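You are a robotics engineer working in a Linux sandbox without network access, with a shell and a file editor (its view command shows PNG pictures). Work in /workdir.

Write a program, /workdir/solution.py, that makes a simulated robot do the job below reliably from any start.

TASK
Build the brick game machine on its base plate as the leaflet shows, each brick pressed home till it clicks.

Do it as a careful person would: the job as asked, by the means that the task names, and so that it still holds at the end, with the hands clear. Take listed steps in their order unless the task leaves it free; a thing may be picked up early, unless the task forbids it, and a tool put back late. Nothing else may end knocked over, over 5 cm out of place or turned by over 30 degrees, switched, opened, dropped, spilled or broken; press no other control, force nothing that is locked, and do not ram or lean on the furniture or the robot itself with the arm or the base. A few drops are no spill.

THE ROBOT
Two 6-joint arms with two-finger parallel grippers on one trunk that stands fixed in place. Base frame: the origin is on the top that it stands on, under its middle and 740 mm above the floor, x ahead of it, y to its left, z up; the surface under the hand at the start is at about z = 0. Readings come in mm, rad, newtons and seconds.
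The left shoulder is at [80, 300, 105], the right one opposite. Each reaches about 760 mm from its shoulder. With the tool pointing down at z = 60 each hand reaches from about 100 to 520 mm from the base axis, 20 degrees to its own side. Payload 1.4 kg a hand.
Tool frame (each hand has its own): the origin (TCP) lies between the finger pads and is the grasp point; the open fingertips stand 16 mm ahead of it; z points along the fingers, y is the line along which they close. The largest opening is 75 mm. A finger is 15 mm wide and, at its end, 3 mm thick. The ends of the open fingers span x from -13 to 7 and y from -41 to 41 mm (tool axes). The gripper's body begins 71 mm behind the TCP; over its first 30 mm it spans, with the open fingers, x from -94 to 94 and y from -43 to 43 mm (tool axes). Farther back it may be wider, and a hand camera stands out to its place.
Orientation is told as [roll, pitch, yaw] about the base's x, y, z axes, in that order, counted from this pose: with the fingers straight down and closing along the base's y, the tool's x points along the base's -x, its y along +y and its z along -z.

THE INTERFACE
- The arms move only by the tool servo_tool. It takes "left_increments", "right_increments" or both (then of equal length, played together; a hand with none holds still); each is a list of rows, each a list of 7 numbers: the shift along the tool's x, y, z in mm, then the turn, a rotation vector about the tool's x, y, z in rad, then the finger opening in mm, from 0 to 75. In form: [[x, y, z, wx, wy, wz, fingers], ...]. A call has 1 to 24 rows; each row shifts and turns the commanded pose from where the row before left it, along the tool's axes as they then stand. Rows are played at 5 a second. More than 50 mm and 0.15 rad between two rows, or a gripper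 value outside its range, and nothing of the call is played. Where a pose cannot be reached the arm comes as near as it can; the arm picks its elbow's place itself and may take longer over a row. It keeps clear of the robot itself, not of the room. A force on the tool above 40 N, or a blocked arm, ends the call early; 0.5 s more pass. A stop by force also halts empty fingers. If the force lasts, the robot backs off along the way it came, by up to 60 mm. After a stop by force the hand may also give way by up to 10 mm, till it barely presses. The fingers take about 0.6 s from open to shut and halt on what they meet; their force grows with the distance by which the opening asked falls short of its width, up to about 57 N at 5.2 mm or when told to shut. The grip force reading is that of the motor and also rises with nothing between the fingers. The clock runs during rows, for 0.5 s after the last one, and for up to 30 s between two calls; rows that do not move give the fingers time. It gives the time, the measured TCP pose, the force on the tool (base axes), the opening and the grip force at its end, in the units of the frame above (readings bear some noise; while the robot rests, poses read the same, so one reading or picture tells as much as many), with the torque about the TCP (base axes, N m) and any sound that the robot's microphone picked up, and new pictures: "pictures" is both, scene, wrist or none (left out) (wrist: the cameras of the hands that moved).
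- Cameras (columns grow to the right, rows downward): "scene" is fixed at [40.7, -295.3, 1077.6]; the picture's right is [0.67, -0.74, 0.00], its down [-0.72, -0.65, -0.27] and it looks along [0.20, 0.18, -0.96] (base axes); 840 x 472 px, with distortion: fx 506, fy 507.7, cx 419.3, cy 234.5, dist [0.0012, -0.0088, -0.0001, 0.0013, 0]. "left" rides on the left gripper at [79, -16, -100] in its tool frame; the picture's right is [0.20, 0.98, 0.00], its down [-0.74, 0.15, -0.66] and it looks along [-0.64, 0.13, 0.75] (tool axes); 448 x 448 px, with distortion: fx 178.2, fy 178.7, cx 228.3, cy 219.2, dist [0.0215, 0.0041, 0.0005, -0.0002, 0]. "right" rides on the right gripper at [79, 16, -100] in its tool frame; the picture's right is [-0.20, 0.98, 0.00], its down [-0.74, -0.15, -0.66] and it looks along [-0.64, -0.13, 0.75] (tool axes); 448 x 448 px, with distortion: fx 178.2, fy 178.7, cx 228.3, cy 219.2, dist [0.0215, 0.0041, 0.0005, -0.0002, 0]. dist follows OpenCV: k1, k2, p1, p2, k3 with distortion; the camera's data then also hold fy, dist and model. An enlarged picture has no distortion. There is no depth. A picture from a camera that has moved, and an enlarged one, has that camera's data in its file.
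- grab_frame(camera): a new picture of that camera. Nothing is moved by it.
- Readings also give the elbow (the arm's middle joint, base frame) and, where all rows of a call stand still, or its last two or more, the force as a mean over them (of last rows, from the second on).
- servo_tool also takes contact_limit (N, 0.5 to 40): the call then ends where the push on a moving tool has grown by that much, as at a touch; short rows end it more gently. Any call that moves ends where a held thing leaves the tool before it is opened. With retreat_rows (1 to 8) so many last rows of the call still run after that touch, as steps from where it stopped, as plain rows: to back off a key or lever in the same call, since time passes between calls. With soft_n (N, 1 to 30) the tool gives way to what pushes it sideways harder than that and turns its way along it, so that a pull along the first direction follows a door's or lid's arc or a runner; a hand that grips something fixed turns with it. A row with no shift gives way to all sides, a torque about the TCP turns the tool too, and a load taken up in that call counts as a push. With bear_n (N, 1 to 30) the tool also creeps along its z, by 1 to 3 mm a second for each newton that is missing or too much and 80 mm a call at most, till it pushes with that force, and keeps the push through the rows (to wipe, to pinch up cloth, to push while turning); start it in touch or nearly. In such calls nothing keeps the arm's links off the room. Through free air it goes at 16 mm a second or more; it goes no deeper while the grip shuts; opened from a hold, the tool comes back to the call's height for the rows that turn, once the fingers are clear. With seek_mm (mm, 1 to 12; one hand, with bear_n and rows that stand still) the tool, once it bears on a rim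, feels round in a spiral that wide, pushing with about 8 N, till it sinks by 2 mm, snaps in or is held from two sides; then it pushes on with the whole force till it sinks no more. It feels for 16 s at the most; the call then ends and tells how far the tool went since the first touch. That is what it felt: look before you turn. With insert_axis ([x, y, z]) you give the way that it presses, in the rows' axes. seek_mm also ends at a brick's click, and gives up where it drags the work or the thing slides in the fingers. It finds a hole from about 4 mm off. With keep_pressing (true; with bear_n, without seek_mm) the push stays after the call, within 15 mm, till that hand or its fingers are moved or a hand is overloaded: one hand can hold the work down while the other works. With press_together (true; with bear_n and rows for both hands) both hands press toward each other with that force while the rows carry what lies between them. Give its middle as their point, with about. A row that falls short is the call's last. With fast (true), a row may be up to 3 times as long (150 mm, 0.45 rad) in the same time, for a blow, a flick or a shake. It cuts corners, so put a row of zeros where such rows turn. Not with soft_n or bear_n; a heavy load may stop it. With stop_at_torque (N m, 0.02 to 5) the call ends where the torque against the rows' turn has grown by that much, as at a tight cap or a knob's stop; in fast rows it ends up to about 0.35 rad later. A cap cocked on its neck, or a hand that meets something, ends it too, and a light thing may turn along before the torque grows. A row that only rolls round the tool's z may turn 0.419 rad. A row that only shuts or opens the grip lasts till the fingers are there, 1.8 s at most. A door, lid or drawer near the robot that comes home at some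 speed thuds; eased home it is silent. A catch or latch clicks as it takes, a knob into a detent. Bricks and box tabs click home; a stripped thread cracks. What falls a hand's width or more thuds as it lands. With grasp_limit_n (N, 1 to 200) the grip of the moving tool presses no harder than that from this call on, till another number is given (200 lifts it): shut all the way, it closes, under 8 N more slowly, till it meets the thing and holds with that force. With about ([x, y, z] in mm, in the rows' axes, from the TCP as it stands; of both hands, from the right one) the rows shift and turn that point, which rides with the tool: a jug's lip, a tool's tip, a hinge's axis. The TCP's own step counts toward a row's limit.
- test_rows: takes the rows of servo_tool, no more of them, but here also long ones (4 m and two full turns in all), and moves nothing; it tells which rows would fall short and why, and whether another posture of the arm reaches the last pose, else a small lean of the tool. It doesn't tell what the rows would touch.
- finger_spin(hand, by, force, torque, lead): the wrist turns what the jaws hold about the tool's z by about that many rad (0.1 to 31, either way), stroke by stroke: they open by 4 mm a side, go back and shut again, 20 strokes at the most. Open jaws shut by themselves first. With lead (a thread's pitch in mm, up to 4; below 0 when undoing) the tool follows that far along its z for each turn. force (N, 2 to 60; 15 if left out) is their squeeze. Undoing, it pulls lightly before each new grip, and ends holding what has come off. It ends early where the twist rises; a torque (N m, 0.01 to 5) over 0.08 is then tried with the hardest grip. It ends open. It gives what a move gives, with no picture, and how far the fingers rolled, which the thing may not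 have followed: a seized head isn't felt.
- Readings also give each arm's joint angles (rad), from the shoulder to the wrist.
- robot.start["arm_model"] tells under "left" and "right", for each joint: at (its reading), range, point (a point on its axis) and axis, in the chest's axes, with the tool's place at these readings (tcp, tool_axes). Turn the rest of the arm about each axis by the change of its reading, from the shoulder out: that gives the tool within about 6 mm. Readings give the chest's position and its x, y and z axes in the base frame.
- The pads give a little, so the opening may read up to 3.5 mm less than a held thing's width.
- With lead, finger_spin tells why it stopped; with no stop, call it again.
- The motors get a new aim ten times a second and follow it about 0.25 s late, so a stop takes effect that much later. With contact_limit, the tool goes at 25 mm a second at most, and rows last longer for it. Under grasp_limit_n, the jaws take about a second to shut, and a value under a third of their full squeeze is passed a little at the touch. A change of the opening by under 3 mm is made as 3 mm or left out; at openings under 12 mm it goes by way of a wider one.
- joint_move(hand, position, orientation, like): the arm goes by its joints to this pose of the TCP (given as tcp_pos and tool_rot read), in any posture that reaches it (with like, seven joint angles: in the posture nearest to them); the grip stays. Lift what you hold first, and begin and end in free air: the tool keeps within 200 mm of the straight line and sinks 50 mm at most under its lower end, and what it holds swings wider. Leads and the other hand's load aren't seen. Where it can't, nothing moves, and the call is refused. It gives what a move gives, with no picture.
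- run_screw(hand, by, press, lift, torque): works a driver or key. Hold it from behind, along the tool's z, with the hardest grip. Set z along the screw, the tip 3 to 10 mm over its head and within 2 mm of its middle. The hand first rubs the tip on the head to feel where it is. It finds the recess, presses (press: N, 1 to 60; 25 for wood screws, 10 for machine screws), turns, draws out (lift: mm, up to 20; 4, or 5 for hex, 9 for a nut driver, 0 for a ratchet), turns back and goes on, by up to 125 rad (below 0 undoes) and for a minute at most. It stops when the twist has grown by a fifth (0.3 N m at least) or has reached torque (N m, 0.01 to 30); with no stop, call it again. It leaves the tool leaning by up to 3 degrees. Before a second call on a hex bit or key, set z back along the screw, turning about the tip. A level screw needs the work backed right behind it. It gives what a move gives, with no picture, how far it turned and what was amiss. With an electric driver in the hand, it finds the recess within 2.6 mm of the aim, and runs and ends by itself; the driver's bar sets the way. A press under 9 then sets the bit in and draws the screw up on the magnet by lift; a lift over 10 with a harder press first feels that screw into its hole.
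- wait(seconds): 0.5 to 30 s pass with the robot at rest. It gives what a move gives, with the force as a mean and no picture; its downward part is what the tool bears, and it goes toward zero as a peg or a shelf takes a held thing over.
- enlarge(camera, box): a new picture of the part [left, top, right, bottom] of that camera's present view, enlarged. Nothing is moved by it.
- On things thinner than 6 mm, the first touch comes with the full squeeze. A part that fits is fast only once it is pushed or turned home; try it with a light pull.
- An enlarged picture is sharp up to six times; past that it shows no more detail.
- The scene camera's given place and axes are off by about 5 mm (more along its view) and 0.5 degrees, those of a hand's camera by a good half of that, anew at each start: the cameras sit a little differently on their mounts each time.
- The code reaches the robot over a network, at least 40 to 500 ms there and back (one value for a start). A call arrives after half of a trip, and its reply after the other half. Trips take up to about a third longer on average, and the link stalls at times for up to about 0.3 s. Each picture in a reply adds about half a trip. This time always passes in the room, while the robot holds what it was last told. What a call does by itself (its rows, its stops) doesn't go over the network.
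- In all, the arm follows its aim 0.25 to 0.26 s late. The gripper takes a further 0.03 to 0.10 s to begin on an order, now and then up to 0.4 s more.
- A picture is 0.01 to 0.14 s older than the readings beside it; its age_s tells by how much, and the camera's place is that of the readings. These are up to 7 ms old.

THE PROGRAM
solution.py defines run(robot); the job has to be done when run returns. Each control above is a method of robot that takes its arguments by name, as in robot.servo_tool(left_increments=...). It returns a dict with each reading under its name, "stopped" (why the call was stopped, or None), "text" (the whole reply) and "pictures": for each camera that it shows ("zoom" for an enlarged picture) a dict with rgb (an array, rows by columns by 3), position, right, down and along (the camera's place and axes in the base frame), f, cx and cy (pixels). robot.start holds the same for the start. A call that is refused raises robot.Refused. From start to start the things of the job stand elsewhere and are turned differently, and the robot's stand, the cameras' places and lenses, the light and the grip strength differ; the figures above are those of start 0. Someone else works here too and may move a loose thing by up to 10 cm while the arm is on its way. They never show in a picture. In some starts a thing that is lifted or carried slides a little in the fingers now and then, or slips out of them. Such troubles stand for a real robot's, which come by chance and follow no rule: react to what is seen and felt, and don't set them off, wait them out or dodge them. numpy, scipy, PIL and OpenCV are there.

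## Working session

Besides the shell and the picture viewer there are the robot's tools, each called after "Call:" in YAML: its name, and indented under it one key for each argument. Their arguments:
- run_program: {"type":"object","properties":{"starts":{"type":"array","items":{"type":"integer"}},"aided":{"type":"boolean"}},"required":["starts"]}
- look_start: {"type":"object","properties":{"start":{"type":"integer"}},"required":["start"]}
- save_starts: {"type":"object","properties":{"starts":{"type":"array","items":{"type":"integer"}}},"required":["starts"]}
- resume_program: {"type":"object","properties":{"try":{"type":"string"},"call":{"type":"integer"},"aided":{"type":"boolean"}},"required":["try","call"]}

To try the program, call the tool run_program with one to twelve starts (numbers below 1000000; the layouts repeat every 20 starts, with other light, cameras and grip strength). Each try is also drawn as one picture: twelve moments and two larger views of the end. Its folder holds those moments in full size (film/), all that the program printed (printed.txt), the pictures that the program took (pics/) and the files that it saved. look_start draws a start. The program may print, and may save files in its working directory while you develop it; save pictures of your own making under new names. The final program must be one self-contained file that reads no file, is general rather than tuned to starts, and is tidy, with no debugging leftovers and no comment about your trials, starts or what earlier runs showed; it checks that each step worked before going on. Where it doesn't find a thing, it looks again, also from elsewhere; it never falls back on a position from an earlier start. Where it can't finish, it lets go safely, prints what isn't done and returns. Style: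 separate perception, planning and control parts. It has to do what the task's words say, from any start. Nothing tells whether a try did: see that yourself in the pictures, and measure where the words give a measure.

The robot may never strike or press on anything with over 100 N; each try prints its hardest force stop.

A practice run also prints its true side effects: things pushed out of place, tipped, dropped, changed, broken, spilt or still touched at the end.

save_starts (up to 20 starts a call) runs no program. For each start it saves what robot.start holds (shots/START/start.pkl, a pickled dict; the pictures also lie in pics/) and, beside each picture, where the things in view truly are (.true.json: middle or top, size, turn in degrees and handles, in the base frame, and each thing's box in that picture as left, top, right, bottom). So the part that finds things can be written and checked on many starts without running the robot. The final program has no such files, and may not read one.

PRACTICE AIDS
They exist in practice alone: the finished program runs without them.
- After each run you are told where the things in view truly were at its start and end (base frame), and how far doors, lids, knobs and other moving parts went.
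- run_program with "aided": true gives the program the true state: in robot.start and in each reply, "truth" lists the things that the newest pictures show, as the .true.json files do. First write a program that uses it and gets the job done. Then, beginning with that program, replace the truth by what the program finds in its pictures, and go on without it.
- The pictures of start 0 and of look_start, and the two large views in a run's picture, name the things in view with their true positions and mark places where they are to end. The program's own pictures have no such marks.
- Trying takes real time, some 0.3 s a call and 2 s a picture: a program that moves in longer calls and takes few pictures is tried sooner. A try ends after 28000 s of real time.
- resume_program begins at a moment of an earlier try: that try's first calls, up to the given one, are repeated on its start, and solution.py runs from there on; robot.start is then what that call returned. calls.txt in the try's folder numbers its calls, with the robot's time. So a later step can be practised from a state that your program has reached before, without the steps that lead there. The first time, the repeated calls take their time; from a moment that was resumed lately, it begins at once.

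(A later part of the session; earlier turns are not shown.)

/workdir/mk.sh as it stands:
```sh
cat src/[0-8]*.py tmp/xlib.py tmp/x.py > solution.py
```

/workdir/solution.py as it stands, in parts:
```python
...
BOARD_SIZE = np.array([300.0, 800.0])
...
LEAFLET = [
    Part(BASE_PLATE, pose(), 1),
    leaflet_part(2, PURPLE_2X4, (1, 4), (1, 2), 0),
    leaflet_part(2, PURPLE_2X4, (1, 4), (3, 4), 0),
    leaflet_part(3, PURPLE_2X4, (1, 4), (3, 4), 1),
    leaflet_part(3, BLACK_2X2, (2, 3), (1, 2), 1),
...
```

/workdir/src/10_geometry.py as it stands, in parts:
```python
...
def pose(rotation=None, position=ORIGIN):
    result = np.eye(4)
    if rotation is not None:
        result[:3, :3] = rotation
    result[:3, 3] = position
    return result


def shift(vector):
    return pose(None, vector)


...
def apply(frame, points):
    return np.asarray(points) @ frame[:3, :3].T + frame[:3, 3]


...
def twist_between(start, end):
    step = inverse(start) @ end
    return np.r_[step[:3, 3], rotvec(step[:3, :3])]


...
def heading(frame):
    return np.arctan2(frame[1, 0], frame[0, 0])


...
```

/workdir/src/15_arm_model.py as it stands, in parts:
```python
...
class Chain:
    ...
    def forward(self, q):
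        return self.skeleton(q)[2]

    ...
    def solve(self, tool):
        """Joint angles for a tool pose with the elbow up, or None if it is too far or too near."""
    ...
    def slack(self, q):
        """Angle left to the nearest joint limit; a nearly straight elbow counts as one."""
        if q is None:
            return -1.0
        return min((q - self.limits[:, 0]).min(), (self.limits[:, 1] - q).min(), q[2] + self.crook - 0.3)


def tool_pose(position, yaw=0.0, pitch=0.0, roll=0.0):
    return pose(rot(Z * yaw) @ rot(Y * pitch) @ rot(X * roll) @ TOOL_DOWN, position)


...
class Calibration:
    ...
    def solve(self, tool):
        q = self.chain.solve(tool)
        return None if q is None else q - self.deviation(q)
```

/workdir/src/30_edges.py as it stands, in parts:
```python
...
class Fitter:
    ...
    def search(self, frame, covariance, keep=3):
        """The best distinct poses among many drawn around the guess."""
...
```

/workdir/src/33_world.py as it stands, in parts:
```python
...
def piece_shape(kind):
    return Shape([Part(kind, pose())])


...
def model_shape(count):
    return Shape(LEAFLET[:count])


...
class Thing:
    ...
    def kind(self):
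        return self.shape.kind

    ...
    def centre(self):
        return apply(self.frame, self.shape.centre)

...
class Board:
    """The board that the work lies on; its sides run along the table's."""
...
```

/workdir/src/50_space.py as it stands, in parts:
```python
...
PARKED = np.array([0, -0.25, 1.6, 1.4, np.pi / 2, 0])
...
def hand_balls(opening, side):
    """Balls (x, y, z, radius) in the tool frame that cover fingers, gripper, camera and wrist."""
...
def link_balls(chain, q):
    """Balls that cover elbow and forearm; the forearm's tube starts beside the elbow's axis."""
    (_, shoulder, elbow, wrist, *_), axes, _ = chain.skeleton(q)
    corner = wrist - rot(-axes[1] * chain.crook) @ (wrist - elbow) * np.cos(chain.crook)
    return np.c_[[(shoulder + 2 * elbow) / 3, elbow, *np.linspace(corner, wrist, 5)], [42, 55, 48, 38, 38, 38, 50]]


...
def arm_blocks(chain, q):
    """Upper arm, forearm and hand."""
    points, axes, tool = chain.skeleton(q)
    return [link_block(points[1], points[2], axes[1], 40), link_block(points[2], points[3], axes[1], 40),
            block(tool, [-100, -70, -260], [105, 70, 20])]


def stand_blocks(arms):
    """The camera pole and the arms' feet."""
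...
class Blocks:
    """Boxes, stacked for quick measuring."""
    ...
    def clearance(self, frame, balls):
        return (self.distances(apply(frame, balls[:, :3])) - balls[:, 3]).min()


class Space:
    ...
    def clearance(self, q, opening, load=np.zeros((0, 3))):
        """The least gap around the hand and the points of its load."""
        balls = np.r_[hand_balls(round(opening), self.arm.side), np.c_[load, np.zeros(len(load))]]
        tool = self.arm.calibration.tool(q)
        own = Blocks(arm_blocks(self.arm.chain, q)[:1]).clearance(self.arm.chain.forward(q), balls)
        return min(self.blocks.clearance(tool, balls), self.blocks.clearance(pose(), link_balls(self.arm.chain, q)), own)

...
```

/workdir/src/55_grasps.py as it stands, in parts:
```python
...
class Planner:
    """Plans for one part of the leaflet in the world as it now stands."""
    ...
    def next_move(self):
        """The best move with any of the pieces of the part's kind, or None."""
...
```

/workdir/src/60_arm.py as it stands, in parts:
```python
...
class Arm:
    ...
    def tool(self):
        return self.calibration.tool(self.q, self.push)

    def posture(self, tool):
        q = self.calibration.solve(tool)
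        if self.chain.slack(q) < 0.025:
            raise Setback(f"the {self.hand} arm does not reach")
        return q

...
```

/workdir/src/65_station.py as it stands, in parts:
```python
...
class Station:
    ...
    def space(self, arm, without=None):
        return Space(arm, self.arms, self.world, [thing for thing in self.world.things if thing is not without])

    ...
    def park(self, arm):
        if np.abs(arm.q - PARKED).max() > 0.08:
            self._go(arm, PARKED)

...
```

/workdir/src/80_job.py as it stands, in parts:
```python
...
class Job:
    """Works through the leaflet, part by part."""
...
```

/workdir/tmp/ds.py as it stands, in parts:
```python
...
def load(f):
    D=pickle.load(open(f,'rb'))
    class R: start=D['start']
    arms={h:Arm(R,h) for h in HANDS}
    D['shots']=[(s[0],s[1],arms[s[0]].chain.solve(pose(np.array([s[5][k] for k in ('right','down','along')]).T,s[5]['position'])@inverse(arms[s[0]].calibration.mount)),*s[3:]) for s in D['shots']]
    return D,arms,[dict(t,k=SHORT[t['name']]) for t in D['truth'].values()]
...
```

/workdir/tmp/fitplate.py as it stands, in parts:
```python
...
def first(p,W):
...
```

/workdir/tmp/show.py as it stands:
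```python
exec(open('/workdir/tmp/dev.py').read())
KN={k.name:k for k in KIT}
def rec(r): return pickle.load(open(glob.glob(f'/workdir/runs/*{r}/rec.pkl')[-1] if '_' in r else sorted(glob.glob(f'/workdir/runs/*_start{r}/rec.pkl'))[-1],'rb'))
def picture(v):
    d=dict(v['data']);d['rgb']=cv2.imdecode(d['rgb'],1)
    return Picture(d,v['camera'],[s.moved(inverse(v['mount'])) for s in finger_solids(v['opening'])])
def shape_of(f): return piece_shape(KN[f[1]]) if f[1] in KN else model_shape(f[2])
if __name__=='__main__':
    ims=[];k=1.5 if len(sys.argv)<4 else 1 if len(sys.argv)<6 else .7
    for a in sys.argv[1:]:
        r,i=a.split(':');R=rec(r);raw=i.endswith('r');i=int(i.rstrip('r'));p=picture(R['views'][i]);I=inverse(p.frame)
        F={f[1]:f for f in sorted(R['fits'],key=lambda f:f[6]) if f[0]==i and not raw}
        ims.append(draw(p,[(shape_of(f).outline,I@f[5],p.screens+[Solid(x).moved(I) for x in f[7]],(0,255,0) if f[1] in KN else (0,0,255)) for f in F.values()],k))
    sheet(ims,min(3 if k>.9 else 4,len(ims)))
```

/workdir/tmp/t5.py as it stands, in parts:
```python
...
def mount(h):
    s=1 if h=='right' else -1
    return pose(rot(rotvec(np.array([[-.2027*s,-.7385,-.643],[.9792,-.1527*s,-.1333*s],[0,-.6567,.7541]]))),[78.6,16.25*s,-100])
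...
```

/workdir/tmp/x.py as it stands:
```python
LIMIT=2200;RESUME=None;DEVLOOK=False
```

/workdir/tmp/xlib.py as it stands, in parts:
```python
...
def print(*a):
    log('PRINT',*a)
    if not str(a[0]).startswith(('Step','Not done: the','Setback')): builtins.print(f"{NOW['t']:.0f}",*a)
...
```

```bash
cd /workdir && cat src/30_edges.py; cat tmp/dev.py
```

```text
# =============================================================================
# Perception: fitting brick models to the edges in a picture
# =============================================================================

EDGE, SMOOTH, RIM, STUD_FOOT = range(4)
DIRECTIONS = 16


def camera_frame(data):
    return pose(rot(rotvec(np.array([data["right"], data["down"], data["along"]]).T)), data["position"])


class Picture:
    """An enlarged picture with its camera's pose and the solids, in the camera's axes, that screen its view."""

    def __init__(self, data, frame, screens=()):
        self.frame, self.screens = frame, list(screens)
        self.rgb = np.ascontiguousarray(data["rgb"])
        self.f = data["f"]
        self.centre = np.array([data["cx"], data["cy"]])
        self.size = np.array(self.rgb.shape[1::-1])
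        self.smooth = cv2.GaussianBlur(self.rgb.astype(np.float32), (0, 0), 0.8)
        self.slopes = [cv2.Sobel(self.smooth, -1, *order, scale=1 / 8) for order in ((1, 0), (0, 1))]
        self.grain = max(0.25, float(np.median(norm(self.slopes[0][::3, ::3]))))
        self._edge_maps = {}

    def halved(self):
        cx, cy = (self.centre - 0.5) / 2
        small = cv2.resize(self.rgb, None, fx=0.5, fy=0.5, interpolation=cv2.INTER_AREA)
        return Picture({"rgb": small, "f": self.f / 2, "cx": cx, "cy": cy}, self.frame, self.screens)

    def project(self, points):
        """Pixels of points given in the camera's axes."""
        return points[..., :2] / np.maximum(points[..., 2:], 1.0) * self.f + self.centre

    def rays(self, pixels):
        flat = (np.asarray(pixels, float) - self.centre) / self.f
        return np.concatenate([flat, np.ones_like(flat[..., :1])], -1)

    def on_level(self, pixels, height):
        """Where the rays of the pixels meet a level plane of the base frame."""
        rays = self.rays(pixels) @ self.frame[:3, :3].T
        return self.frame[:3, 3] + rays * (height - self.frame[2, 3]) / np.minimum(rays[..., 2:], -1e-3)

    def contains(self, pixels, margin=2):
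        return ((pixels >= margin) & (pixels <= self.size - 1 - margin)).all(-1)

    def motion(self, frame, points):
        """Pixels of a body's points, and how they change with a twist of the body."""
        seen = apply(frame, points)
        by_shift = np.zeros((len(points), 2, 3))
        by_shift[:, 0, 0] = by_shift[:, 1, 1] = 1
        by_shift[:, :, 2] = -seen[:, :2] / seen[:, 2:]
        by_shift = by_shift @ frame[:3, :3] * (self.f / seen[:, 2])[:, None, None]
        return self.project(seen), np.concatenate([by_shift, np.cross(points[:, None], by_shift)], 2)

    def sureness(self, slope, colour):
        """From 0 to 1: how clearly a slope of colour stands out from grain and shading."""
        level = 2.2 * self.grain + 0.012 * colour.mean(-1)
        return slope ** 2 / (slope ** 2 + level ** 2)

    def edge_maps(self, blur):
        """Nearness of edges: a map for each direction of brightening, then for each line direction."""
        if blur not in self._edge_maps:
            dx, dy = self.slopes
            angle = 0.5 * np.arctan2(2 * (dx * dy).sum(2), (dx * dx - dy * dy).sum(2))
            across = dx * np.cos(angle)[..., None] + dy * np.sin(angle)[..., None]
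            slope = norm(across)
            rows, columns = np.indices(slope.shape, np.float32)
            crest = np.ones(slope.shape, bool)
            for side in (-1, 1):
                crest &= slope >= cv2.remap(slope, columns + side * np.cos(angle), rows + side * np.sin(angle),
                                            cv2.INTER_LINEAR)
            weight = crest * self.sureness(slope, self.smooth) ** 2
            angle = angle + np.float32(np.pi) * (across.sum(2) < 0)
            maps = []
            for index in range(DIRECTIONS):
                agreement = np.clip(1.5 - np.abs(wrap(angle * (DIRECTIONS / 2 / np.pi) - index, DIRECTIONS)), 0, 1)
                maps.append(cv2.GaussianBlur(weight * agreement, (0, 0), blur) * blur * 2.5)
            maps = np.array(maps)
            maps = np.minimum(np.r_[maps, maps[:DIRECTIONS // 2] + maps[DIRECTIONS // 2:]], 1)
            maps[:, [0, -1]] = maps[:, :, [0, -1]] = 0
            self._edge_maps[blur] = maps
        return self._edge_maps[blur]


@dataclass(eq=False)
class View:
    """What a hand camera took, with the arm's state at that time."""
    data: dict
    calibration: Calibration
    q: np.ndarray
    push: np.ndarray
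    opening: float

    @property
    def camera(self):
        return self.calibration.tool(self.q, self.push) @ self.calibration.mount

    def picture(self):
        fingers = [solid.moved(inverse(self.calibration.mount)) for solid in finger_solids(self.opening)]
        return Picture(self.data, self.camera, fingers)


def sample(image, pixels):
    pixels = pixels.astype(np.float32)
    return cv2.remap(image, pixels[..., 0], pixels[..., 1], cv2.INTER_CUBIC, borderMode=cv2.BORDER_REPLICATE)


class Outline:
    """Points along the edges and stud rims of joined bodies; seams within one colour are left out."""

    def __init__(self, solids, colours, studs=np.zeros((0, 3))):
        self.solids = solids
        self.studs = studs[np.min([solid.distance(studs + Z) for solid in solids], 0) > 0]
        rows = []
        for solid, colour in zip(solids, colours):
            rows += self._edges(solid, [other for other, c in zip(solids, colours) if c == colour and other is not solid])
        for stud, outward in itertools.product(self.studs, ring(12)):
            along = np.cross(Z, outward)
            rows.append([*stud + outward * HOLE_RADIUS + STUD_HEIGHT * Z, *along, *Z, *Z, RIM])
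            rows.append([*stud + outward * STUD_RADIUS, *along, *outward, *Z, STUD_FOOT])
        rows = np.array(rows)
        self.points, self.along, self.face_a, self.face_b = np.split(rows[:, :12], 4, 1)
        self.sort = rows[:, 12].astype(int)

    @classmethod
    def of_parts(cls, parts):
        return cls([part.kind.solid.moved(part.frame) for part in parts], [part.kind.colour for part in parts],
                   np.concatenate([apply(part.frame, part.kind.studs) for part in parts]))

    @classmethod
    @functools.cache
    def of_kind(cls, kind):
        return cls.of_parts([Part(kind, pose())])

    @classmethod
    def of_fingertips(cls, opening):
        outline = cls(finger_solids(opening, 1), ["black", "black"])
        outline.sort[:] = SMOOTH
        return outline

    @staticmethod
    def _edges(solid, alike):
        on_face = np.abs(solid.corners @ solid.planes[:, :3].T + solid.planes[:, 3]) < 1e-3
        for i, j in itertools.combinations(range(len(solid.corners)), 2):
            faces = solid.planes[on_face[i] & on_face[j], :3]
            if len(faces) < 2:
                continue
            span = solid.corners[j] - solid.corners[i]
            count = max(1, round(norm(span) / 2.2))
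            points = solid.corners[i] + np.outer((np.arange(count) + 0.5) / count, span)
            for other in alike:
                points = points[other.distance(points) > 0.5]
            for point in points:
                yield [*point, *unit(span), *faces[0], *faces[1], SMOOTH if faces[0] @ faces[1] > 0.9 else EDGE]

    def visible(self, frame, screens=()):
        """Indices of the points in sight; the frame and the screening solids are in the camera's axes."""
        eye = inverse(frame)[:3, 3]
        view = unit(eye - self.points)
        a, b = (view * self.face_a).sum(1), (view * self.face_b).sum(1)
        facing = np.choose(self.sort, [np.maximum(a, b) > 0.04, a * b < 0, a > 0.35, (a > 0.2) & (b > 0.2)])
        index = np.flatnonzero(facing)
        for solid in self.solids:
            index = index[~solid.blocks(self.points[index], eye, -0.05)]
        for solid in screens:
            index = index[~solid.blocks(apply(frame, self.points[index]), ORIGIN, 1.0)]
        offset = self.points[index, None] - self.studs
        ray = view[index, None]
        rise = np.where(np.abs(ray[..., 2]) < 1e-6, 1e-6, ray[..., 2])
        ends = np.sort([-offset[..., 2] / rise, (STUD_HEIGHT - 0.3 - offset[..., 2]) / rise], 0)
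        nearest = -(offset * ray)[..., :2].sum(2) / np.maximum((ray[..., :2] ** 2).sum(2), 1e-9)
        nearest = np.clip(nearest, np.maximum(ends[0], 1.0), ends[1])
        behind_stud = (ends[1] > 1.0) & (norm((offset + nearest[..., None] * ray)[..., :2]) < STUD_RADIUS + 0.15)
        return index[~behind_stud.any(1)]


@dataclass
class Fit:
    frame: np.ndarray        # the body in the camera's axes
    score: float             # share of its outline that lies on edges
    rim_score: float         # the same for the stud rims alone
    information: np.ndarray  # inverse covariance of a twist of the body, from the picture alone
    count: int               # outline points in sight


class Fitter:
    """Finds the pose of an outline in a picture, from a guess with given standard deviations."""

    def __init__(self, picture, outline, screens=()):
        self.picture, self.outline, self.screens = picture, outline, screens

    def _layout(self, frame, index=None):
        """Visible points: indices, pixels, pixel motion and normals (outward at the studs)."""
        if index is None:
            index = self.outline.visible(frame, self.screens)
            index = index[self.picture.contains(self.picture.project(apply(frame, self.outline.points[index])))]
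        pixels, motion = self.picture.motion(frame, self.outline.points[index])
        along = unit(np.einsum("nij,nj->ni", motion[:, :, :3], self.outline.along[index]))
        return index, pixels, motion, along[:, ::-1] * [-1, 1]

    def search(self, frame, covariance, keep=3):
        """The best distinct poses among many drawn around the guess."""
        index, pixels, motion, normals = self._layout(frame)
        if len(index) < 12:
            return [frame]
        random = np.random.default_rng(0)
        chosen = random.permutation(len(index))[:220]
        pixels, motion, normals = pixels[chosen], motion[chosen], normals[chosen]
        layer = np.round(np.arctan2(normals[:, 1], normals[:, 0]) * DIRECTIONS / 2 / np.pi).astype(int) % DIRECTIONS
        layer = np.where(self.outline.sort[index[chosen]] >= RIM, layer, DIRECTIONS + layer % (DIRECTIONS // 2))
        root = np.linalg.cholesky(covariance)
        _, reach, axes = np.linalg.svd((motion @ root).reshape(-1, 6) / np.sqrt(len(pixels)), full_matrices=False)
        root = root @ axes.T
        effect = (motion @ root).astype(np.float32)
        width, height = self.picture.size
        maps = self.picture.edge_maps(2.0).ravel()

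        def merit(draws):
            single = draws.astype(np.float32)
            u = np.clip(single @ effect[:, 0].T + np.float32(pixels[:, 0] + 0.5), 0, width - 1).astype(np.int32)
            v = np.clip(single @ effect[:, 1].T + np.float32(pixels[:, 1] + 0.5), 0, height - 1).astype(np.int32)
            return maps[(layer * height + v) * width + u].mean(1) - 0.004 * (draws ** 2).sum(1)

        count = int(np.clip(np.prod(1 + reach / 1.5) * 6, 300, 12000))
        draws = np.r_[np.zeros((1, 6)), random.normal(size=(count, 6)) * np.where(reach > 2, 1.2, 0.5)]
        merits = merit(draws)
        best = np.argsort(-merits)[:24]
        draws, merits = draws[best], merits[best]
        for step in (3, 2.5, 2, 1.5, 1.2, 1, 0.7, 0.5):
            trials = draws[:, None] + random.normal(size=(len(draws), 24, 6)) * np.minimum(0.6 * step / reach, 0.6)
            trials[:, 0] = draws
            results = merit(trials.reshape(-1, 6)).reshape(len(draws), -1)
            draws, merits = trials[np.arange(len(draws)), results.argmax(1)], results.max(1)
        distinct = []
        for draw in draws[np.argsort(-merits)]:
            if all(norm((draw - other) * reach) > 3 for other in distinct):
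                distinct.append(draw)
        return [twisted(frame, root @ draw) for draw in distinct[:keep]]

    def _crossings(self, index, pixels, normals, reach):
        """Edges that cross the normals: for each its point's number, its offset and its sureness."""
        steps = np.arange(-reach, reach + 0.01, 0.5)
        line = pixels[:, None] + normals[:, None] * steps[:, None]
        dx, dy = (sample(image, line) for image in self.picture.slopes)
        nx, ny = normals.T[..., None, None]
        across = dx * nx + dy * ny
        slope, aslant = norm(across), norm(dx * ny - dy * nx)
        wrong_way = (self.outline.sort[index] >= RIM)[:, None] & (across.sum(2) < 0)
        weight = self.picture.sureness(slope, sample(self.picture.smooth, line)) ** 2 * ~wrong_way
        weight *= np.exp(-(aslant / (0.6 * slope + 1e-6)) ** 2)
        owner, step = np.nonzero((slope[:, 1:-1] > slope[:, :-2]) & (slope[:, 1:-1] >= slope[:, 2:]))
        before, peak, after = (slope[owner, step + k] for k in range(3))
        offset = steps[step + 1] + 0.25 * (after - before) / (2 * peak - before - after)
        return owner, offset, weight[owner, step + 1]

    def refine(self, frame, guess, covariance):
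        stiffness = np.linalg.inv(covariance)
        for widths in ((2.0, 1.6, 1.3, 1.0), (1.0, 0.8, 0.6, 0.6, 0.5, 0.5, 0.5)):
            index, pixels, motion, normals = self._layout(frame)
            if len(index) < 12:
                return Fit(frame, 0.0, 0.0, np.zeros((6, 6)), len(index))
            owner, offset, sureness = self._crossings(index, pixels, normals, round(3 * widths[0]))
            effect = np.einsum("ni,nij->nj", normals, motion)[owner]
            strayed, twist = twist_between(guess, frame), np.zeros(6)
            for width in widths:
                weight = sureness * np.exp(-0.5 * ((offset - effect @ twist) / width) ** 2)
                weight /= np.bincount(owner, weight, len(index))[owner] + 0.2
                information = effect.T @ (effect * weight[:, None]) / width ** 2
                twist = np.linalg.solve(information + stiffness,
                                        effect.T @ (weight * offset) / width ** 2 - stiffness @ strayed)
            frame = twisted(frame, twist)
        match = np.zeros(len(index))
        np.maximum.at(match, owner, np.sqrt(sureness) * np.exp(-0.5 * ((offset - effect @ twist) / 0.7) ** 2))
        rims = self.outline.sort[index] == RIM
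        return Fit(frame, match.mean(), match[rims].mean() if rims.any() else match.mean(), information, len(index))

    def fit(self, guess, covariance, keep=3):
        """Searches in a smaller picture first where the guess may be off by many pixels."""
        scale = self.picture.f / max(guess[2, 3], 1)
        if scale > 2.2 and scale * np.sqrt(covariance[0, 0] + covariance[1, 1]) > 9:
            coarse = Fitter(self.picture.halved, self.outline, self.screens)
            starts = [coarse.refine(start, guess, covariance).frame for start in coarse.search(guess, covariance, keep)]
        else:
            starts = self.search(guess, covariance, keep)
        best = max((self.refine(start, guess, covariance) for start in starts), key=lambda fit: fit.score)
        return self.refine(best.frame, guess, covariance)


def spread(shifts, turns, about=ORIGIN, axes=np.eye(3)):
    """Covariance of a twist from standard deviations of shifts and of turns about a point, along the axes."""
    lever = np.kron(np.eye(2), axes)
    lever[:3, 3:] = np.cross(about, axes.T).T
    return lever @ np.diag(np.r_[np.ones(3) * shifts, np.ones(3) * turns] ** 2) @ lever.T
import os;os.environ["OMP_NUM_THREADS"]=os.environ["OPENBLAS_NUM_THREADS"]="1"
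import glob,sys,pickle,time
for _f in sorted(glob.glob('/workdir/src/[0-8]*.py')): exec(compile(open(_f).read(),_f,'exec'))
np.set_printoptions(precision=2,suppress=True,linewidth=200)
def draw(pic,items,k=2,im=None):
    if im is None: im=cv2.resize(pic.rgb[...,::-1],None,fx=k,fy=k,interpolation=cv2.INTER_CUBIC)
    for o,T,scr,c in items:
        for u in pic.project(apply(T,o.points[o.visible(T,scr)])):
            cv2.circle(im,tuple(int(x) for x in np.clip(((u+.5)*k-.5)*16,-1e5,1e5)),10,c,-1,cv2.LINE_AA,4)
    return im
def sheet(ims,cols,path='/workdir/tmp/a.png'):
    ims=list(ims)
    while len(ims)%cols: ims.append(ims[0]*0)
    cv2.imwrite(path,np.vstack([np.hstack(ims[i:i+cols]) for i in range(0,len(ims),cols)]))
```

```bash
cd /workdir && sed -n '1076,1081p' runs/027_start203/calls.txt | cut -c1-400; ls runs/027_start203/pics | wc -l; du -sh runs; df -h . | tail -1; grep -rh "out of reach" runs/0[01]*/printed.txt | cut -c1-400 | head -8
```

```text
1076 1290.4 s enlarge
1077 1291.7 s servo_tool
1078 1292.5 s servo_tool
1079 1293.3 s joint_move
1080 1294.3 s servo_tool
1081 1295.3 s servo_tool
930
3.2G	runs
/dev/vda        252G  4.6G   77G   6% /
    raise Setback(f"the {self.hand} arm was stopped: {self.reply['stopped'] or 'out of reach'}")
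<run_path>.Setback: the right arm was stopped: out of reach
```

```bash
cd /workdir && cat > tmp/off.py <<'EOF'
exec(open('/workdir/tmp/show.py').read().split("if __name__")[0])
class Fake:
    Refused=KeyError
    def __init__(s,start): s.start=start
def job_at(r,call=None):
    R=rec(r);j=Job(Fake(R['start']));ks=sorted(R['snaps']);k=ks[0] if call is None else max(c for c in ks if c<=call);S=R['snaps'][k]
    for a,d in zip(j.arms,S['arms']):
        d=dict(d);a.calibration.mount=d.pop('mount');a.calibration.offsets=d.pop('offsets');a.__dict__.update(d)
    w=j.world;w.board=Board(S['board'],S['board']+BOARD_SIZE);w.model=Thing(model_shape(S['model'][1]),S['model'][0])
    w.pieces=[Thing(piece_shape(KN[n]),f,.8) for n,f in S['pieces']]
    j.R=R
    return j
def desc(t): return f"{t.kind.name} {t.centre.round()} y{np.degrees(heading(t.frame)):.0f} t{np.degrees(np.arccos(np.clip(t.frame[2,2],-1,1))):.0f} s{t.score:.2f}"
EOF
cat > tmp/t30.py <<'EOF'
exec(open('/workdir/tmp/off.py').read())
out=[]
for r,c in (('203',1074),('207',1009),('200',148),('217',824)):
    j=job_at(r,c);m=Planner(j.arms,j.world,LEAFLET[j.built],collections.Counter()).next_move()
    a=m.arm;T=m.piece.frame@m.grasp.tool
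    print(r,desc(m.piece),a.hand,m.grasp.facing,m.grasp.pitch)
    for h in (42,20,0):
        q=a.posture(shift(h*Z)@T);print('  ',q,a.chain.slack(q),j.station.space(a,m.piece).clearance(q,40),'cam',apply(a.calibration.tool(q),a.calibration.mount[:3,3]));out.append((r,a.hand,q))
print(a.chain.limits.T, a.chain.forward(PARKED))
pickle.dump(out,open('tmp/q.pkl','wb'))
EOF
python3 tmp/t30.py
```

```text
203 purple 1x4 brick [ 256. -372.   21.] y70 t0 s0.80 right 3 -0.44999999999999996
   [-0.38 -0.52  2.41  0.81  1.52 -0.02] 0.6427762562241939 6.403437553499998 cam [ 141.88 -314.06  136.43]
   [-0.38 -0.51  2.49  0.72  1.52 -0.02] 0.5612196913707646 6.172926422607066 cam [ 141.88 -314.06  114.43]
   [-0.38 -0.48  2.56  0.63  1.52 -0.02] 0.49068079786958174 6.405613185581785 cam [ 141.88 -314.06   94.43]
207 purple 1x4 brick [ 120. -149.   11.] y85 t0 s0.80 left 1 -0.29999999999999993
   [ 1.48  0.79  0.91  1.45  1.29 -1.74] 0.08829784516558559 13.239320921931466 cam [ 227.8  -141.23  141.29]
   [ 1.48  0.78  1.01  1.36  1.29 -1.74] 0.1799142521512167 13.558492737947802 cam [ 227.8  -141.22  119.28]
   [ 1.48  0.79  1.08  1.28  1.29 -1.74] 0.25631559260594217 7.424163107137474 cam [ 227.79 -141.21   99.27]
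200 purple 2x4 brick [206. 164.  17.] y90 t25 s0.80 right 1 -0.1499999999999999
   [ 1.46  0.81  0.97  1.29  1.88 -1.69] 0.24284792305553937 15.06075740335558 cam [247.99 145.67 192.29]
   [ 1.46  0.81  1.05  1.21  1.88 -1.69] 0.3281678331087452 12.410195817735946 cam [247.99 145.66 170.28]
   [ 1.46  0.82  1.12  1.14  1.88 -1.69] 0.36559624381246714 9.404438226841794 cam [247.99 145.66 150.28]
217 white 1x2 plate [188. -85.   8.] y87 t1 s0.80 right 3 -0.1499999999999999
   [ 0.98 -0.04  2.08  1.04  1.73  1.  ] 0.49832015906565497 38.35607370506897 cam [ 93.62 -59.73 157.84]
   [ 0.98 -0.02  2.15  0.95  1.73  1.  ] 0.589569148445909 29.483857887931663 cam [ 93.62 -59.73 135.84]
   [0.98 0.01 2.2  0.86 1.73 1.  ] 0.6743523670722299 9.484852952191773 cam [ 93.62 -59.73 115.84]
[[-2.58 -1.54  0.03 -1.54  0.03 -2.06]
 [ 3.02  2.06  3.05  1.54  3.11  2.06]] [[  -0.92    0.      0.38  291.68]
 [   0.      1.      0.   -300.  ]
 [  -0.38    0.     -0.92  234.11]
 [   0.      0.      0.      1.  ]]
```

```bash
cd /workdir && cp tmp/x.py tmp/x0.py && cat >> tmp/x.py <<'EOF'
def run(robot):
    j=Job(robot);st=j.station
    for a in j.arms: st.park(a)
    A={a.hand:a for a in j.arms}
    for r,h,q in pickle.load(open('/workdir/tmp/q.pkl','rb')):
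        a=A[h];mid=np.r_[q[0],PARKED[1:5],q[5]]
        P=[a.chain.forward(x) for x in [*np.linspace(a.aim,mid,6),*np.linspace(mid,q,6)[1:]]]
        x=robot.test_rows(**{h+'_increments':[[*twist_between(u,v).tolist(),40.] for u,v in zip(P,P[1:])]})
        builtins.print(r,h,q,[k for k in x if not k.startswith(('left','right'))] if r=='203' else '',x['text'][:500])
EOF
sh mk.sh
```

```text
(no output)
```

Call:
run_program:
  starts: [0]

```text
start 0: the program ran to its end; ended at 7 s after 14 calls; force stops 0; side effects: none; picture: runs/028_start0/film.png
truly, at the start (base frame, mm): grey base plate middle [312.0, -235.0, 14.0], turned -80.0 degrees; purple two-by-four brick middle [379.0, 136.0, 21.0], turned 146.0 degrees; purple two-by-four brick middle [501.0, 166.0, 21.0], turned -173.0 degrees; black two-by-two brick middle [336.0, -119.0, 21.0], turned 75.0 degrees; purple two-by-four brick middle [506.0, 18.0, 21.0], turned 79.0 degrees; purple one-by-two brick middle [89.0, -455.0, 12.0], turned 110.0 degrees; purple two-by-four brick middle [486.0, -87.0, 21.0], turned -148.0 degrees; purple two-by-four brick middle [216.0, 164.0, 17.0], turned -91.0 degrees; purple one-by-four brick middle [229.0, -538.0, 21.0], turned 55.0 degrees; teal two-by-four sloped brick middle [368.0, -458.0, 21.0], turned 128.0 degrees; black two-by-four building plate middle [387.0, -106.0, 14.0], turned -88.0 degrees; red round brick middle [211.0, 17.0, 8.0], turned 88.0 degrees; white one-by-two building plate middle [156.0, -57.0, 5.0], turned -43.0 degrees; teal two-by-four brick middle [371.0, -546.0, 21.0], turned -122.0 degrees; purple one-by-four brick middle [261.0, -129.0, 21.0], turned 0.0 degrees; yellow two-by-four brick middle [474.0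, -476.0, 21.0], turned 86.0 degrees
truly, at the end (base frame, mm): grey base plate middle [312.0, -235.0, 14.0], turned -80.0 degrees; purple two-by-four brick middle [379.0, 136.0, 21.0], turned 146.0 degrees; purple two-by-four brick middle [501.0, 166.0, 21.0], turned -173.0 degrees; black two-by-two brick middle [336.0, -119.0, 21.0], turned 75.0 degrees; purple two-by-four brick middle [506.0, 18.0, 21.0], turned 79.0 degrees; purple one-by-two brick middle [89.0, -455.0, 12.0], turned 110.0 degrees; purple two-by-four brick middle [486.0, -87.0, 21.0], turned -148.0 degrees; purple two-by-four brick middle [216.0, 164.0, 17.0], turned -91.0 degrees; purple one-by-four brick middle [229.0, -538.0, 21.0], turned 55.0 degrees; teal two-by-four sloped brick middle [368.0, -458.0, 21.0], turned 128.0 degrees; black two-by-four building plate middle [387.0, -106.0, 14.0], turned -88.0 degrees; red round brick middle [211.0, 17.0, 8.0], turned 88.0 degrees; white one-by-two building plate middle [156.0, -57.0, 5.0], turned -43.0 degrees; teal two-by-four brick middle [371.0, -546.0, 21.0], turned -122.0 degrees; purple one-by-four brick middle [261.0, -129.0, 21.0], turned 0.0 degrees; yellow two-by-four brick middle [474.0, -476.0, 21.0], turned 86.0 degrees
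203 right [-0.38 -0.52  2.41  0.81  1.52 -0.02] ['stopped', 'text', 'every row is in reach', 'pictures'] every row is in reach
203 right [-0.38 -0.51  2.49  0.72  1.52 -0.02] ['stopped', 'text', 'pictures'] right hand would fall short: row 10 (row 10: the arm would meet the robot's body; short by 6.0 mm and 0.0 rad; no clear posture reaches the last pose from here; it does with the tool turned by [-0.227, 0.087, -0.105] rad about the base axes)
203 right [-0.38 -0.48  2.56  0.63  1.52 -0.02] ['stopped', 'text', 'pictures'] right hand would fall short: row 10 (row 10: the arm would meet the robot's body; short by 15.0 mm and 0.0 rad; no clear posture reaches the last pose from here; it does with the tool turned by [-0.227, 0.087, -0.105] rad about the base axes)
207 left [ 1.48  0.79  0.91  1.45  1.29 -1.74]  every row is in reach
207 left [ 1.48  0.78  1.01  1.36  1.29 -1.74]  left hand would fall short: row 10 (row 10: the arm would meet the robot's body; short by 19.0 mm and 0.035 rad; no clear posture reaches the last pose from here)
207 left [ 1.48  0.79  1.08  1.28  1.29 -1.74]  left hand would fall short: row 10 (row 10: the arm would meet the robot's body; short by 30.0 mm and 0.052 rad; no clear posture reaches the last pose from here)
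200 right [ 1.46  0.81  0.97  1.29  1.88 -1.69]  every row is in reach
200 right [ 1.46  0.81  1.05  1.21  1.88 -1.69]  every row is in reach
200 right [ 1.46  0.82  1.12  1.14  1.88 -1.69]  every row is in reach
217 right [ 0.98 -0.04  2.08  1.04  1.73  1.  ]  every row is in reach
217 right [ 0.98 -0.02  2.15  0.95  1.73  1.  ]  every row is in reach
217 right [0.98 0.01 2.2  0.86 1.73 1.  ]  every row is in reach
```

```bash
cd /workdir && cp tmp/x0.py tmp/x.py && cat >> tmp/x.py <<'EOF'
def run(robot):
    j=Job(robot);st=j.station
    for a in j.arms: st.park(a)
    rng=np.random.default_rng(int(abs(robot.start['left_tcp_pos'][2]*10+robot.start['pictures']['left']['f']*100)))
    out=[]
    while len(out)<350:
        a=j.arms[rng.integers(2)];o=[b for b in j.arms if b is not a][0]
        T=tool_pose([rng.uniform(60,330),a.side*rng.uniform(-260,460),rng.uniform(15,90)],rng.uniform(-3.2,3.2),rng.uniform(-.8,.5),rng.uniform(-.3,.3))
        q=a.chain.solve(T)
        if a.chain.slack(q)<.05: continue
        op=float(rng.choice([30,45,75]))
        balls=hand_balls(round(op),a.side)
        B=stand_blocks(j.arms)+arm_blocks(o.chain,PARKED)
        c=min(Blocks(B+arm_blocks(a.chain,q)[:1]).clearance(T,balls),Blocks(B).clearance(pose(),link_balls(a.chain,q)))
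        if not -25<c<60: continue
        mid=np.r_[q[0],PARKED[1:5],q[5]]
        P=[a.chain.forward(x) for x in [*np.linspace(a.aim,mid,4),*np.linspace(mid,q,4)[1:]]]
        try: x=robot.test_rows(**{a.hand+'_increments':[[*twist_between(u,v).tolist(),op] for u,v in zip(P,P[1:])]})
        except robot.Refused as e: continue
        out.append((a.hand,q,op,x['text']))
    pickle.dump((robot.start,out),open('tr.pkl','wb'))
EOF
sh mk.sh
```

```text
(no output)
```

Call:
run_program:
  starts: [0,200,217]

```text
start 0: the program ran to its end; ended at 83 s after 352 calls; force stops 0; side effects: none; picture: runs/029_start0/film.png
truly, at the start (base frame, mm): grey base plate middle [312.0, -235.0, 14.0], turned -80.0 degrees; purple two-by-four brick middle [379.0, 136.0, 21.0], turned 146.0 degrees; purple two-by-four brick middle [501.0, 166.0, 21.0], turned -173.0 degrees; black two-by-two brick middle [336.0, -119.0, 21.0], turned 75.0 degrees; purple two-by-four brick middle [506.0, 18.0, 21.0], turned 79.0 degrees; purple one-by-two brick middle [89.0, -455.0, 12.0], turned 110.0 degrees; purple two-by-four brick middle [486.0, -87.0, 21.0], turned -148.0 degrees; purple two-by-four brick middle [216.0, 164.0, 17.0], turned -91.0 degrees; purple one-by-four brick middle [229.0, -538.0, 21.0], turned 55.0 degrees; teal two-by-four sloped brick middle [368.0, -458.0, 21.0], turned 128.0 degrees; black two-by-four building plate middle [387.0, -106.0, 14.0], turned -88.0 degrees; red round brick middle [211.0, 17.0, 8.0], turned 88.0 degrees; white one-by-two building plate middle [156.0, -57.0, 5.0], turned -43.0 degrees; teal two-by-four brick middle [371.0, -546.0, 21.0], turned -122.0 degrees; purple one-by-four brick middle [261.0, -129.0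, 21.0], turned 0.0 degrees; yellow two-by-four brick middle [474.0, -476.0, 21.0], turned 86.0 degrees
truly, at the end (base frame, mm): grey base plate middle [312.0, -235.0, 14.0], turned -80.0 degrees; purple two-by-four brick middle [379.0, 136.0, 21.0], turned 146.0 degrees; purple two-by-four brick middle [501.0, 166.0, 21.0], turned -173.0 degrees; black two-by-two brick middle [336.0, -119.0, 21.0], turned 75.0 degrees; purple two-by-four brick middle [506.0, 18.0, 21.0], turned 79.0 degrees; purple one-by-two brick middle [89.0, -455.0, 12.0], turned 110.0 degrees; purple two-by-four brick middle [486.0, -87.0, 21.0], turned -148.0 degrees; purple two-by-four brick middle [216.0, 164.0, 17.0], turned -91.0 degrees; purple one-by-four brick middle [229.0, -538.0, 21.0], turned 55.0 degrees; teal two-by-four sloped brick middle [368.0, -458.0, 21.0], turned 128.0 degrees; black two-by-four building plate middle [387.0, -106.0, 14.0], turned -88.0 degrees; red round brick middle [211.0, 17.0, 8.0], turned 88.0 degrees; white one-by-two building plate middle [156.0, -57.0, 5.0], turned -43.0 degrees; teal two-by-four brick middle [371.0, -546.0, 21.0], turned -122.0 degrees; purple one-by-four brick middle [261.0, -129.0, 21.0], turned 0.0 degrees; yellow two-by-four brick middle [474.0, -476.0, 21.0], turned 86.0 degrees

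start 200: the program ran to its end; ended at 168 s after 352 calls; force stops 0; side effects: none; picture: runs/029_start200/film.png
truly, at the start (base frame, mm): grey base plate middle [312.0, -235.0, 14.0], turned -80.0 degrees; purple two-by-four brick middle [379.0, 136.0, 21.0], turned 146.0 degrees; purple two-by-four brick middle [501.0, 166.0, 21.0], turned -173.0 degrees; black two-by-two brick middle [336.0, -119.0, 21.0], turned 75.0 degrees; purple two-by-four brick middle [506.0, 18.0, 21.0], turned 79.0 degrees; purple one-by-two brick middle [89.0, -455.0, 12.0], turned 110.0 degrees; purple one-by-two brick middle [200.0, -288.0, 8.0], turned -95.0 degrees; purple two-by-four brick middle [486.0, -87.0, 21.0], turned -148.0 degrees; purple two-by-four brick middle [216.0, 164.0, 17.0], turned -91.0 degrees; purple one-by-four brick middle [229.0, -538.0, 21.0], turned 55.0 degrees; teal two-by-four sloped brick middle [368.0, -458.0, 21.0], turned 128.0 degrees; black two-by-four building plate middle [387.0, -106.0, 14.0], turned -88.0 degrees; red round brick middle [211.0, 17.0, 8.0], turned 88.0 degrees; white one-by-two building plate middle [156.0, -57.0, 5.0], turned -43.0 degrees; teal two-by-four brick middle [371.0, -546.0, 21.0], turned -122.0 degrees; purple one-by-four brick middle [261.0, -129.0, 21.0], turned 0.0 degrees
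truly, at the end (base frame, mm): grey base plate middle [312.0, -235.0, 14.0], turned -80.0 degrees; purple two-by-four brick middle [379.0, 136.0, 21.0], turned 146.0 degrees; purple two-by-four brick middle [501.0, 166.0, 21.0], turned -173.0 degrees; black two-by-two brick middle [336.0, -119.0, 21.0], turned 75.0 degrees; purple two-by-four brick middle [506.0, 18.0, 21.0], turned 79.0 degrees; purple one-by-two brick middle [89.0, -455.0, 12.0], turned 110.0 degrees; purple one-by-two brick middle [200.0, -288.0, 8.0], turned -95.0 degrees; purple two-by-four brick middle [486.0, -87.0, 21.0], turned -148.0 degrees; purple two-by-four brick middle [216.0, 164.0, 17.0], turned -91.0 degrees; purple one-by-four brick middle [229.0, -538.0, 21.0], turned 55.0 degrees; teal two-by-four sloped brick middle [368.0, -458.0, 21.0], turned 128.0 degrees; black two-by-four building plate middle [387.0, -106.0, 14.0], turned -88.0 degrees; red round brick middle [211.0, 17.0, 8.0], turned 88.0 degrees; white one-by-two building plate middle [156.0, -57.0, 5.0], turned -43.0 degrees; teal two-by-four brick middle [371.0, -546.0, 21.0], turned -122.0 degrees; purple one-by-four brick middle [261.0, -129.0, 21.0], turned 0.0 degrees

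start 217: the program ran to its end; ended at 25 s after 352 calls; force stops 0; side effects: none; picture: runs/029_start217/film.png
truly, at the start (base frame, mm): grey base plate middle [371.0, -239.0, 14.0], turned 160.0 degrees; purple two-by-four brick middle [338.0, 85.0, 21.0], turned -150.0 degrees; purple two-by-four brick middle [451.0, 192.0, 19.0], turned -65.0 degrees; black two-by-two brick middle [314.0, -114.0, 21.0], turned -57.0 degrees; purple two-by-four brick middle [516.0, 83.0, 21.0], turned 101.0 degrees; purple one-by-two brick middle [309.0, -589.0, 21.0], turned 92.0 degrees; purple one-by-two brick middle [277.0, -394.0, 21.0], turned -106.0 degrees; purple two-by-four brick middle [498.0, -55.0, 21.0], turned 77.0 degrees; purple two-by-four brick middle [260.0, 212.0, 17.0], turned -45.0 degrees; purple one-by-four brick middle [119.0, -494.0, 12.0], turned 75.0 degrees; teal two-by-four sloped brick middle [459.0, -472.0, 21.0], turned 173.0 degrees; black two-by-four building plate middle [336.0, -373.0, 14.0], turned 73.0 degrees; red round brick middle [209.0, 122.0, 8.0], turned 90.0 degrees; teal two-by-four brick middle [404.0, -59.0, 21.0], turned -3.0 degrees; purple one-by-four brick middle [209.0, 34.0, 18.0], turned 138.0 degrees; yellow two-by-four brick middle [388.0, -541.0, 21.0], turned -140.0 degrees
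truly, at the end (base frame, mm): grey base plate middle [371.0, -239.0, 14.0], turned 160.0 degrees; purple two-by-four brick middle [338.0, 85.0, 21.0], turned -150.0 degrees; purple two-by-four brick middle [451.0, 192.0, 19.0], turned -65.0 degrees; black two-by-two brick middle [314.0, -114.0, 21.0], turned -57.0 degrees; purple two-by-four brick middle [516.0, 83.0, 21.0], turned 101.0 degrees; purple one-by-two brick middle [309.0, -589.0, 21.0], turned 92.0 degrees; purple one-by-two brick middle [277.0, -394.0, 21.0], turned -106.0 degrees; purple two-by-four brick middle [498.0, -55.0, 21.0], turned 77.0 degrees; purple two-by-four brick middle [260.0, 212.0, 17.0], turned -45.0 degrees; purple one-by-four brick middle [119.0, -494.0, 12.0], turned 75.0 degrees; teal two-by-four sloped brick middle [459.0, -472.0, 21.0], turned 173.0 degrees; black two-by-four building plate middle [336.0, -373.0, 14.0], turned 73.0 degrees; red round brick middle [209.0, 122.0, 8.0], turned 90.0 degrees; teal two-by-four brick middle [404.0, -59.0, 21.0], turned -3.0 degrees; purple one-by-four brick middle [209.0, 34.0, 18.0], turned 138.0 degrees; yellow two-by-four brick middle [388.0, -541.0, 21.0], turned -140.0 degrees
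```

```bash
cd /workdir && cat > tmp/t31.py <<'EOF'
exec(open('/workdir/tmp/off.py').read())
import re
rows=[]
for s in (0,200,217):
    start,out=pickle.load(open(f'runs/029_start{s}/tr.pkl','rb'));j=Job(Fake(start));A={a.hand:a for a in j.arms}
    print(s,collections.Counter(tuple(sorted(set(re.findall(r'row \d+: ([^;)]*)',t)))) for *_,t in out))
    for h,q,op,t in out:
        a=A[h];o=[b for b in j.arms if b is not a][0];T=a.chain.forward(q);balls=hand_balls(round(op),a.side)
        S=stand_blocks([a,o]);G=dict(p0=S[:1],pole=S[1:2],f0=S[2:3],f1=S[3:4],f2=S[4:5],o0=S[5:6],o1=S[6:7],o2=S[7:8],oarm=arm_blocks(o.chain,PARKED)[:2],ohand=arm_blocks(o.chain,PARKED)[2:],up=arm_blocks(a.chain,q)[:1])
        parts=dict(fin=balls[:-38],body=balls[-38:-6],wr=balls[-6:-3],cam=balls[-3:])
        d={(k,p):Blocks(b).clearance(T,x) for k,b in G.items() for p,x in parts.items()}
        d.update({(k,'link'):Blocks(b).clearance(pose(),link_balls(a.chain,q)) for k,b in G.items() if k!='up'})
        m=re.search(r'short by ([\d.]+)',t);first=re.search(r'short: rows? (\d+)',t)
        rows.append((s,h,q,op,d,m and float(m[1]),first and int(first[1]),t))
pickle.dump(rows,open('tmp/rows.pkl','wb'))
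by=collections.defaultdict(lambda:[[],[]])
for s,h,q,op,d,m,f,t in rows:
    if f and f<6: continue
    k=min(d,key=d.get);by[k][m is not None].append(round(d[k]))
for k,(ok,bad) in sorted(by.items()): print(k,'ok',len(ok),sorted(ok)[:6],'bad',len(bad),sorted(bad)[-10:])
print(collections.Counter(r[6] for r in rows))
EOF
python3 tmp/t31.py
```

```text
0 Counter({(): 267, ("the arm would meet the robot's body",): 75, ('the arm would meet the other arm',): 8})
200 Counter({(): 263, ("the arm would meet the robot's body",): 86, ('the arm would meet the other arm',): 1})
217 Counter({(): 271, ("the arm would meet the robot's body",): 74, ('the arm would meet the other arm',): 5})
('f0', 'cam') ok 1 [59] bad 1 [7]
('f0', 'fin') ok 14 [7, 13, 14, 18, 19, 25] bad 11 [3, 5, 8, 9, 10, 16, 22, 32, 35, 35]
('f2', 'body') ok 31 [-1, 2, 3, 6, 7, 15] bad 37 [-8, -8, -6, -5, -5, -1, 0, 6, 8, 23]
('f2', 'cam') ok 94 [-20, -13, -10, -6, -1, 0] bad 30 [-9, -9, -8, -7, -7, -7, -3, -2, 0, 10]
('f2', 'fin') ok 100 [-7, -6, -4, -3, -1, -1] bad 74 [4, 5, 5, 7, 9, 9, 10, 10, 15, 18]
('f2', 'wr') ok 7 [-3, 6, 30, 32, 42, 43] bad 1 [5]
('o2', 'body') ok 0 [] bad 1 [-23]
('o2', 'cam') ok 4 [-7, 7, 16, 55] bad 2 [-22, -1]
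('o2', 'fin') ok 5 [2, 6, 9, 13, 37] bad 7 [-24, -21, -17, -16, -14, -13, -2]
('oarm', 'cam') ok 1 [-1] bad 0 []
('oarm', 'fin') ok 1 [2] bad 2 [-9, -9]
('ohand', 'body') ok 52 [-24, -23, -20, -12, -8, -7] bad 3 [-17, -15, -8]
('ohand', 'cam') ok 9 [7, 14, 15, 27, 31, 38] bad 0 []
('ohand', 'fin') ok 13 [12, 26, 39, 44, 45, 46] bad 0 []
('ohand', 'link') ok 22 [-10, -5, 8, 11, 13, 14] bad 0 []
('ohand', 'wr') ok 9 [-20, -6, -6, -1, 4, 25] bad 4 [-21, 2, 6, 9]
('p0', 'body') ok 0 [] bad 1 [0]
('p0', 'cam') ok 8 [3, 16, 18, 19, 27, 28] bad 0 []
('p0', 'fin') ok 25 [-2, 7, 12, 14, 16, 20] bad 1 [-10]
('pole', 'body') ok 13 [-21, -18, -14, -10, -1, 3] bad 0 []
('pole', 'cam') ok 86 [-24, -22, -22, -21, -21, -19] bad 0 []
('pole', 'fin') ok 65 [-20, -17, -16, -16, -13, -13] bad 7 [-25, -25, -24, -22, -21, -20, -5]
('pole', 'link') ok 66 [-22, -20, -18, -16, -15, -14] bad 10 [-23, -22, -21, -15, -12, -12, -3, 2, 10, 26]
('pole', 'wr') ok 36 [-24, -20, -17, -17, -16, -16] bad 1 [-12]
('up', 'body') ok 3 [18, 50, 55] bad 4 [-6, -6, 4, 14]
('up', 'cam') ok 110 [-16, -16, -10, -7, -6, -5] bad 19 [-17, -16, -16, -7, -7, -7, -7, -1, 3, 10]
('up', 'fin') ok 26 [4, 11, 13, 14, 15, 16] bad 6 [-17, -4, 12, 13, 14, 29]
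Counter({None: 801, 6: 222, 3: 10, 4: 9, 5: 8})
```

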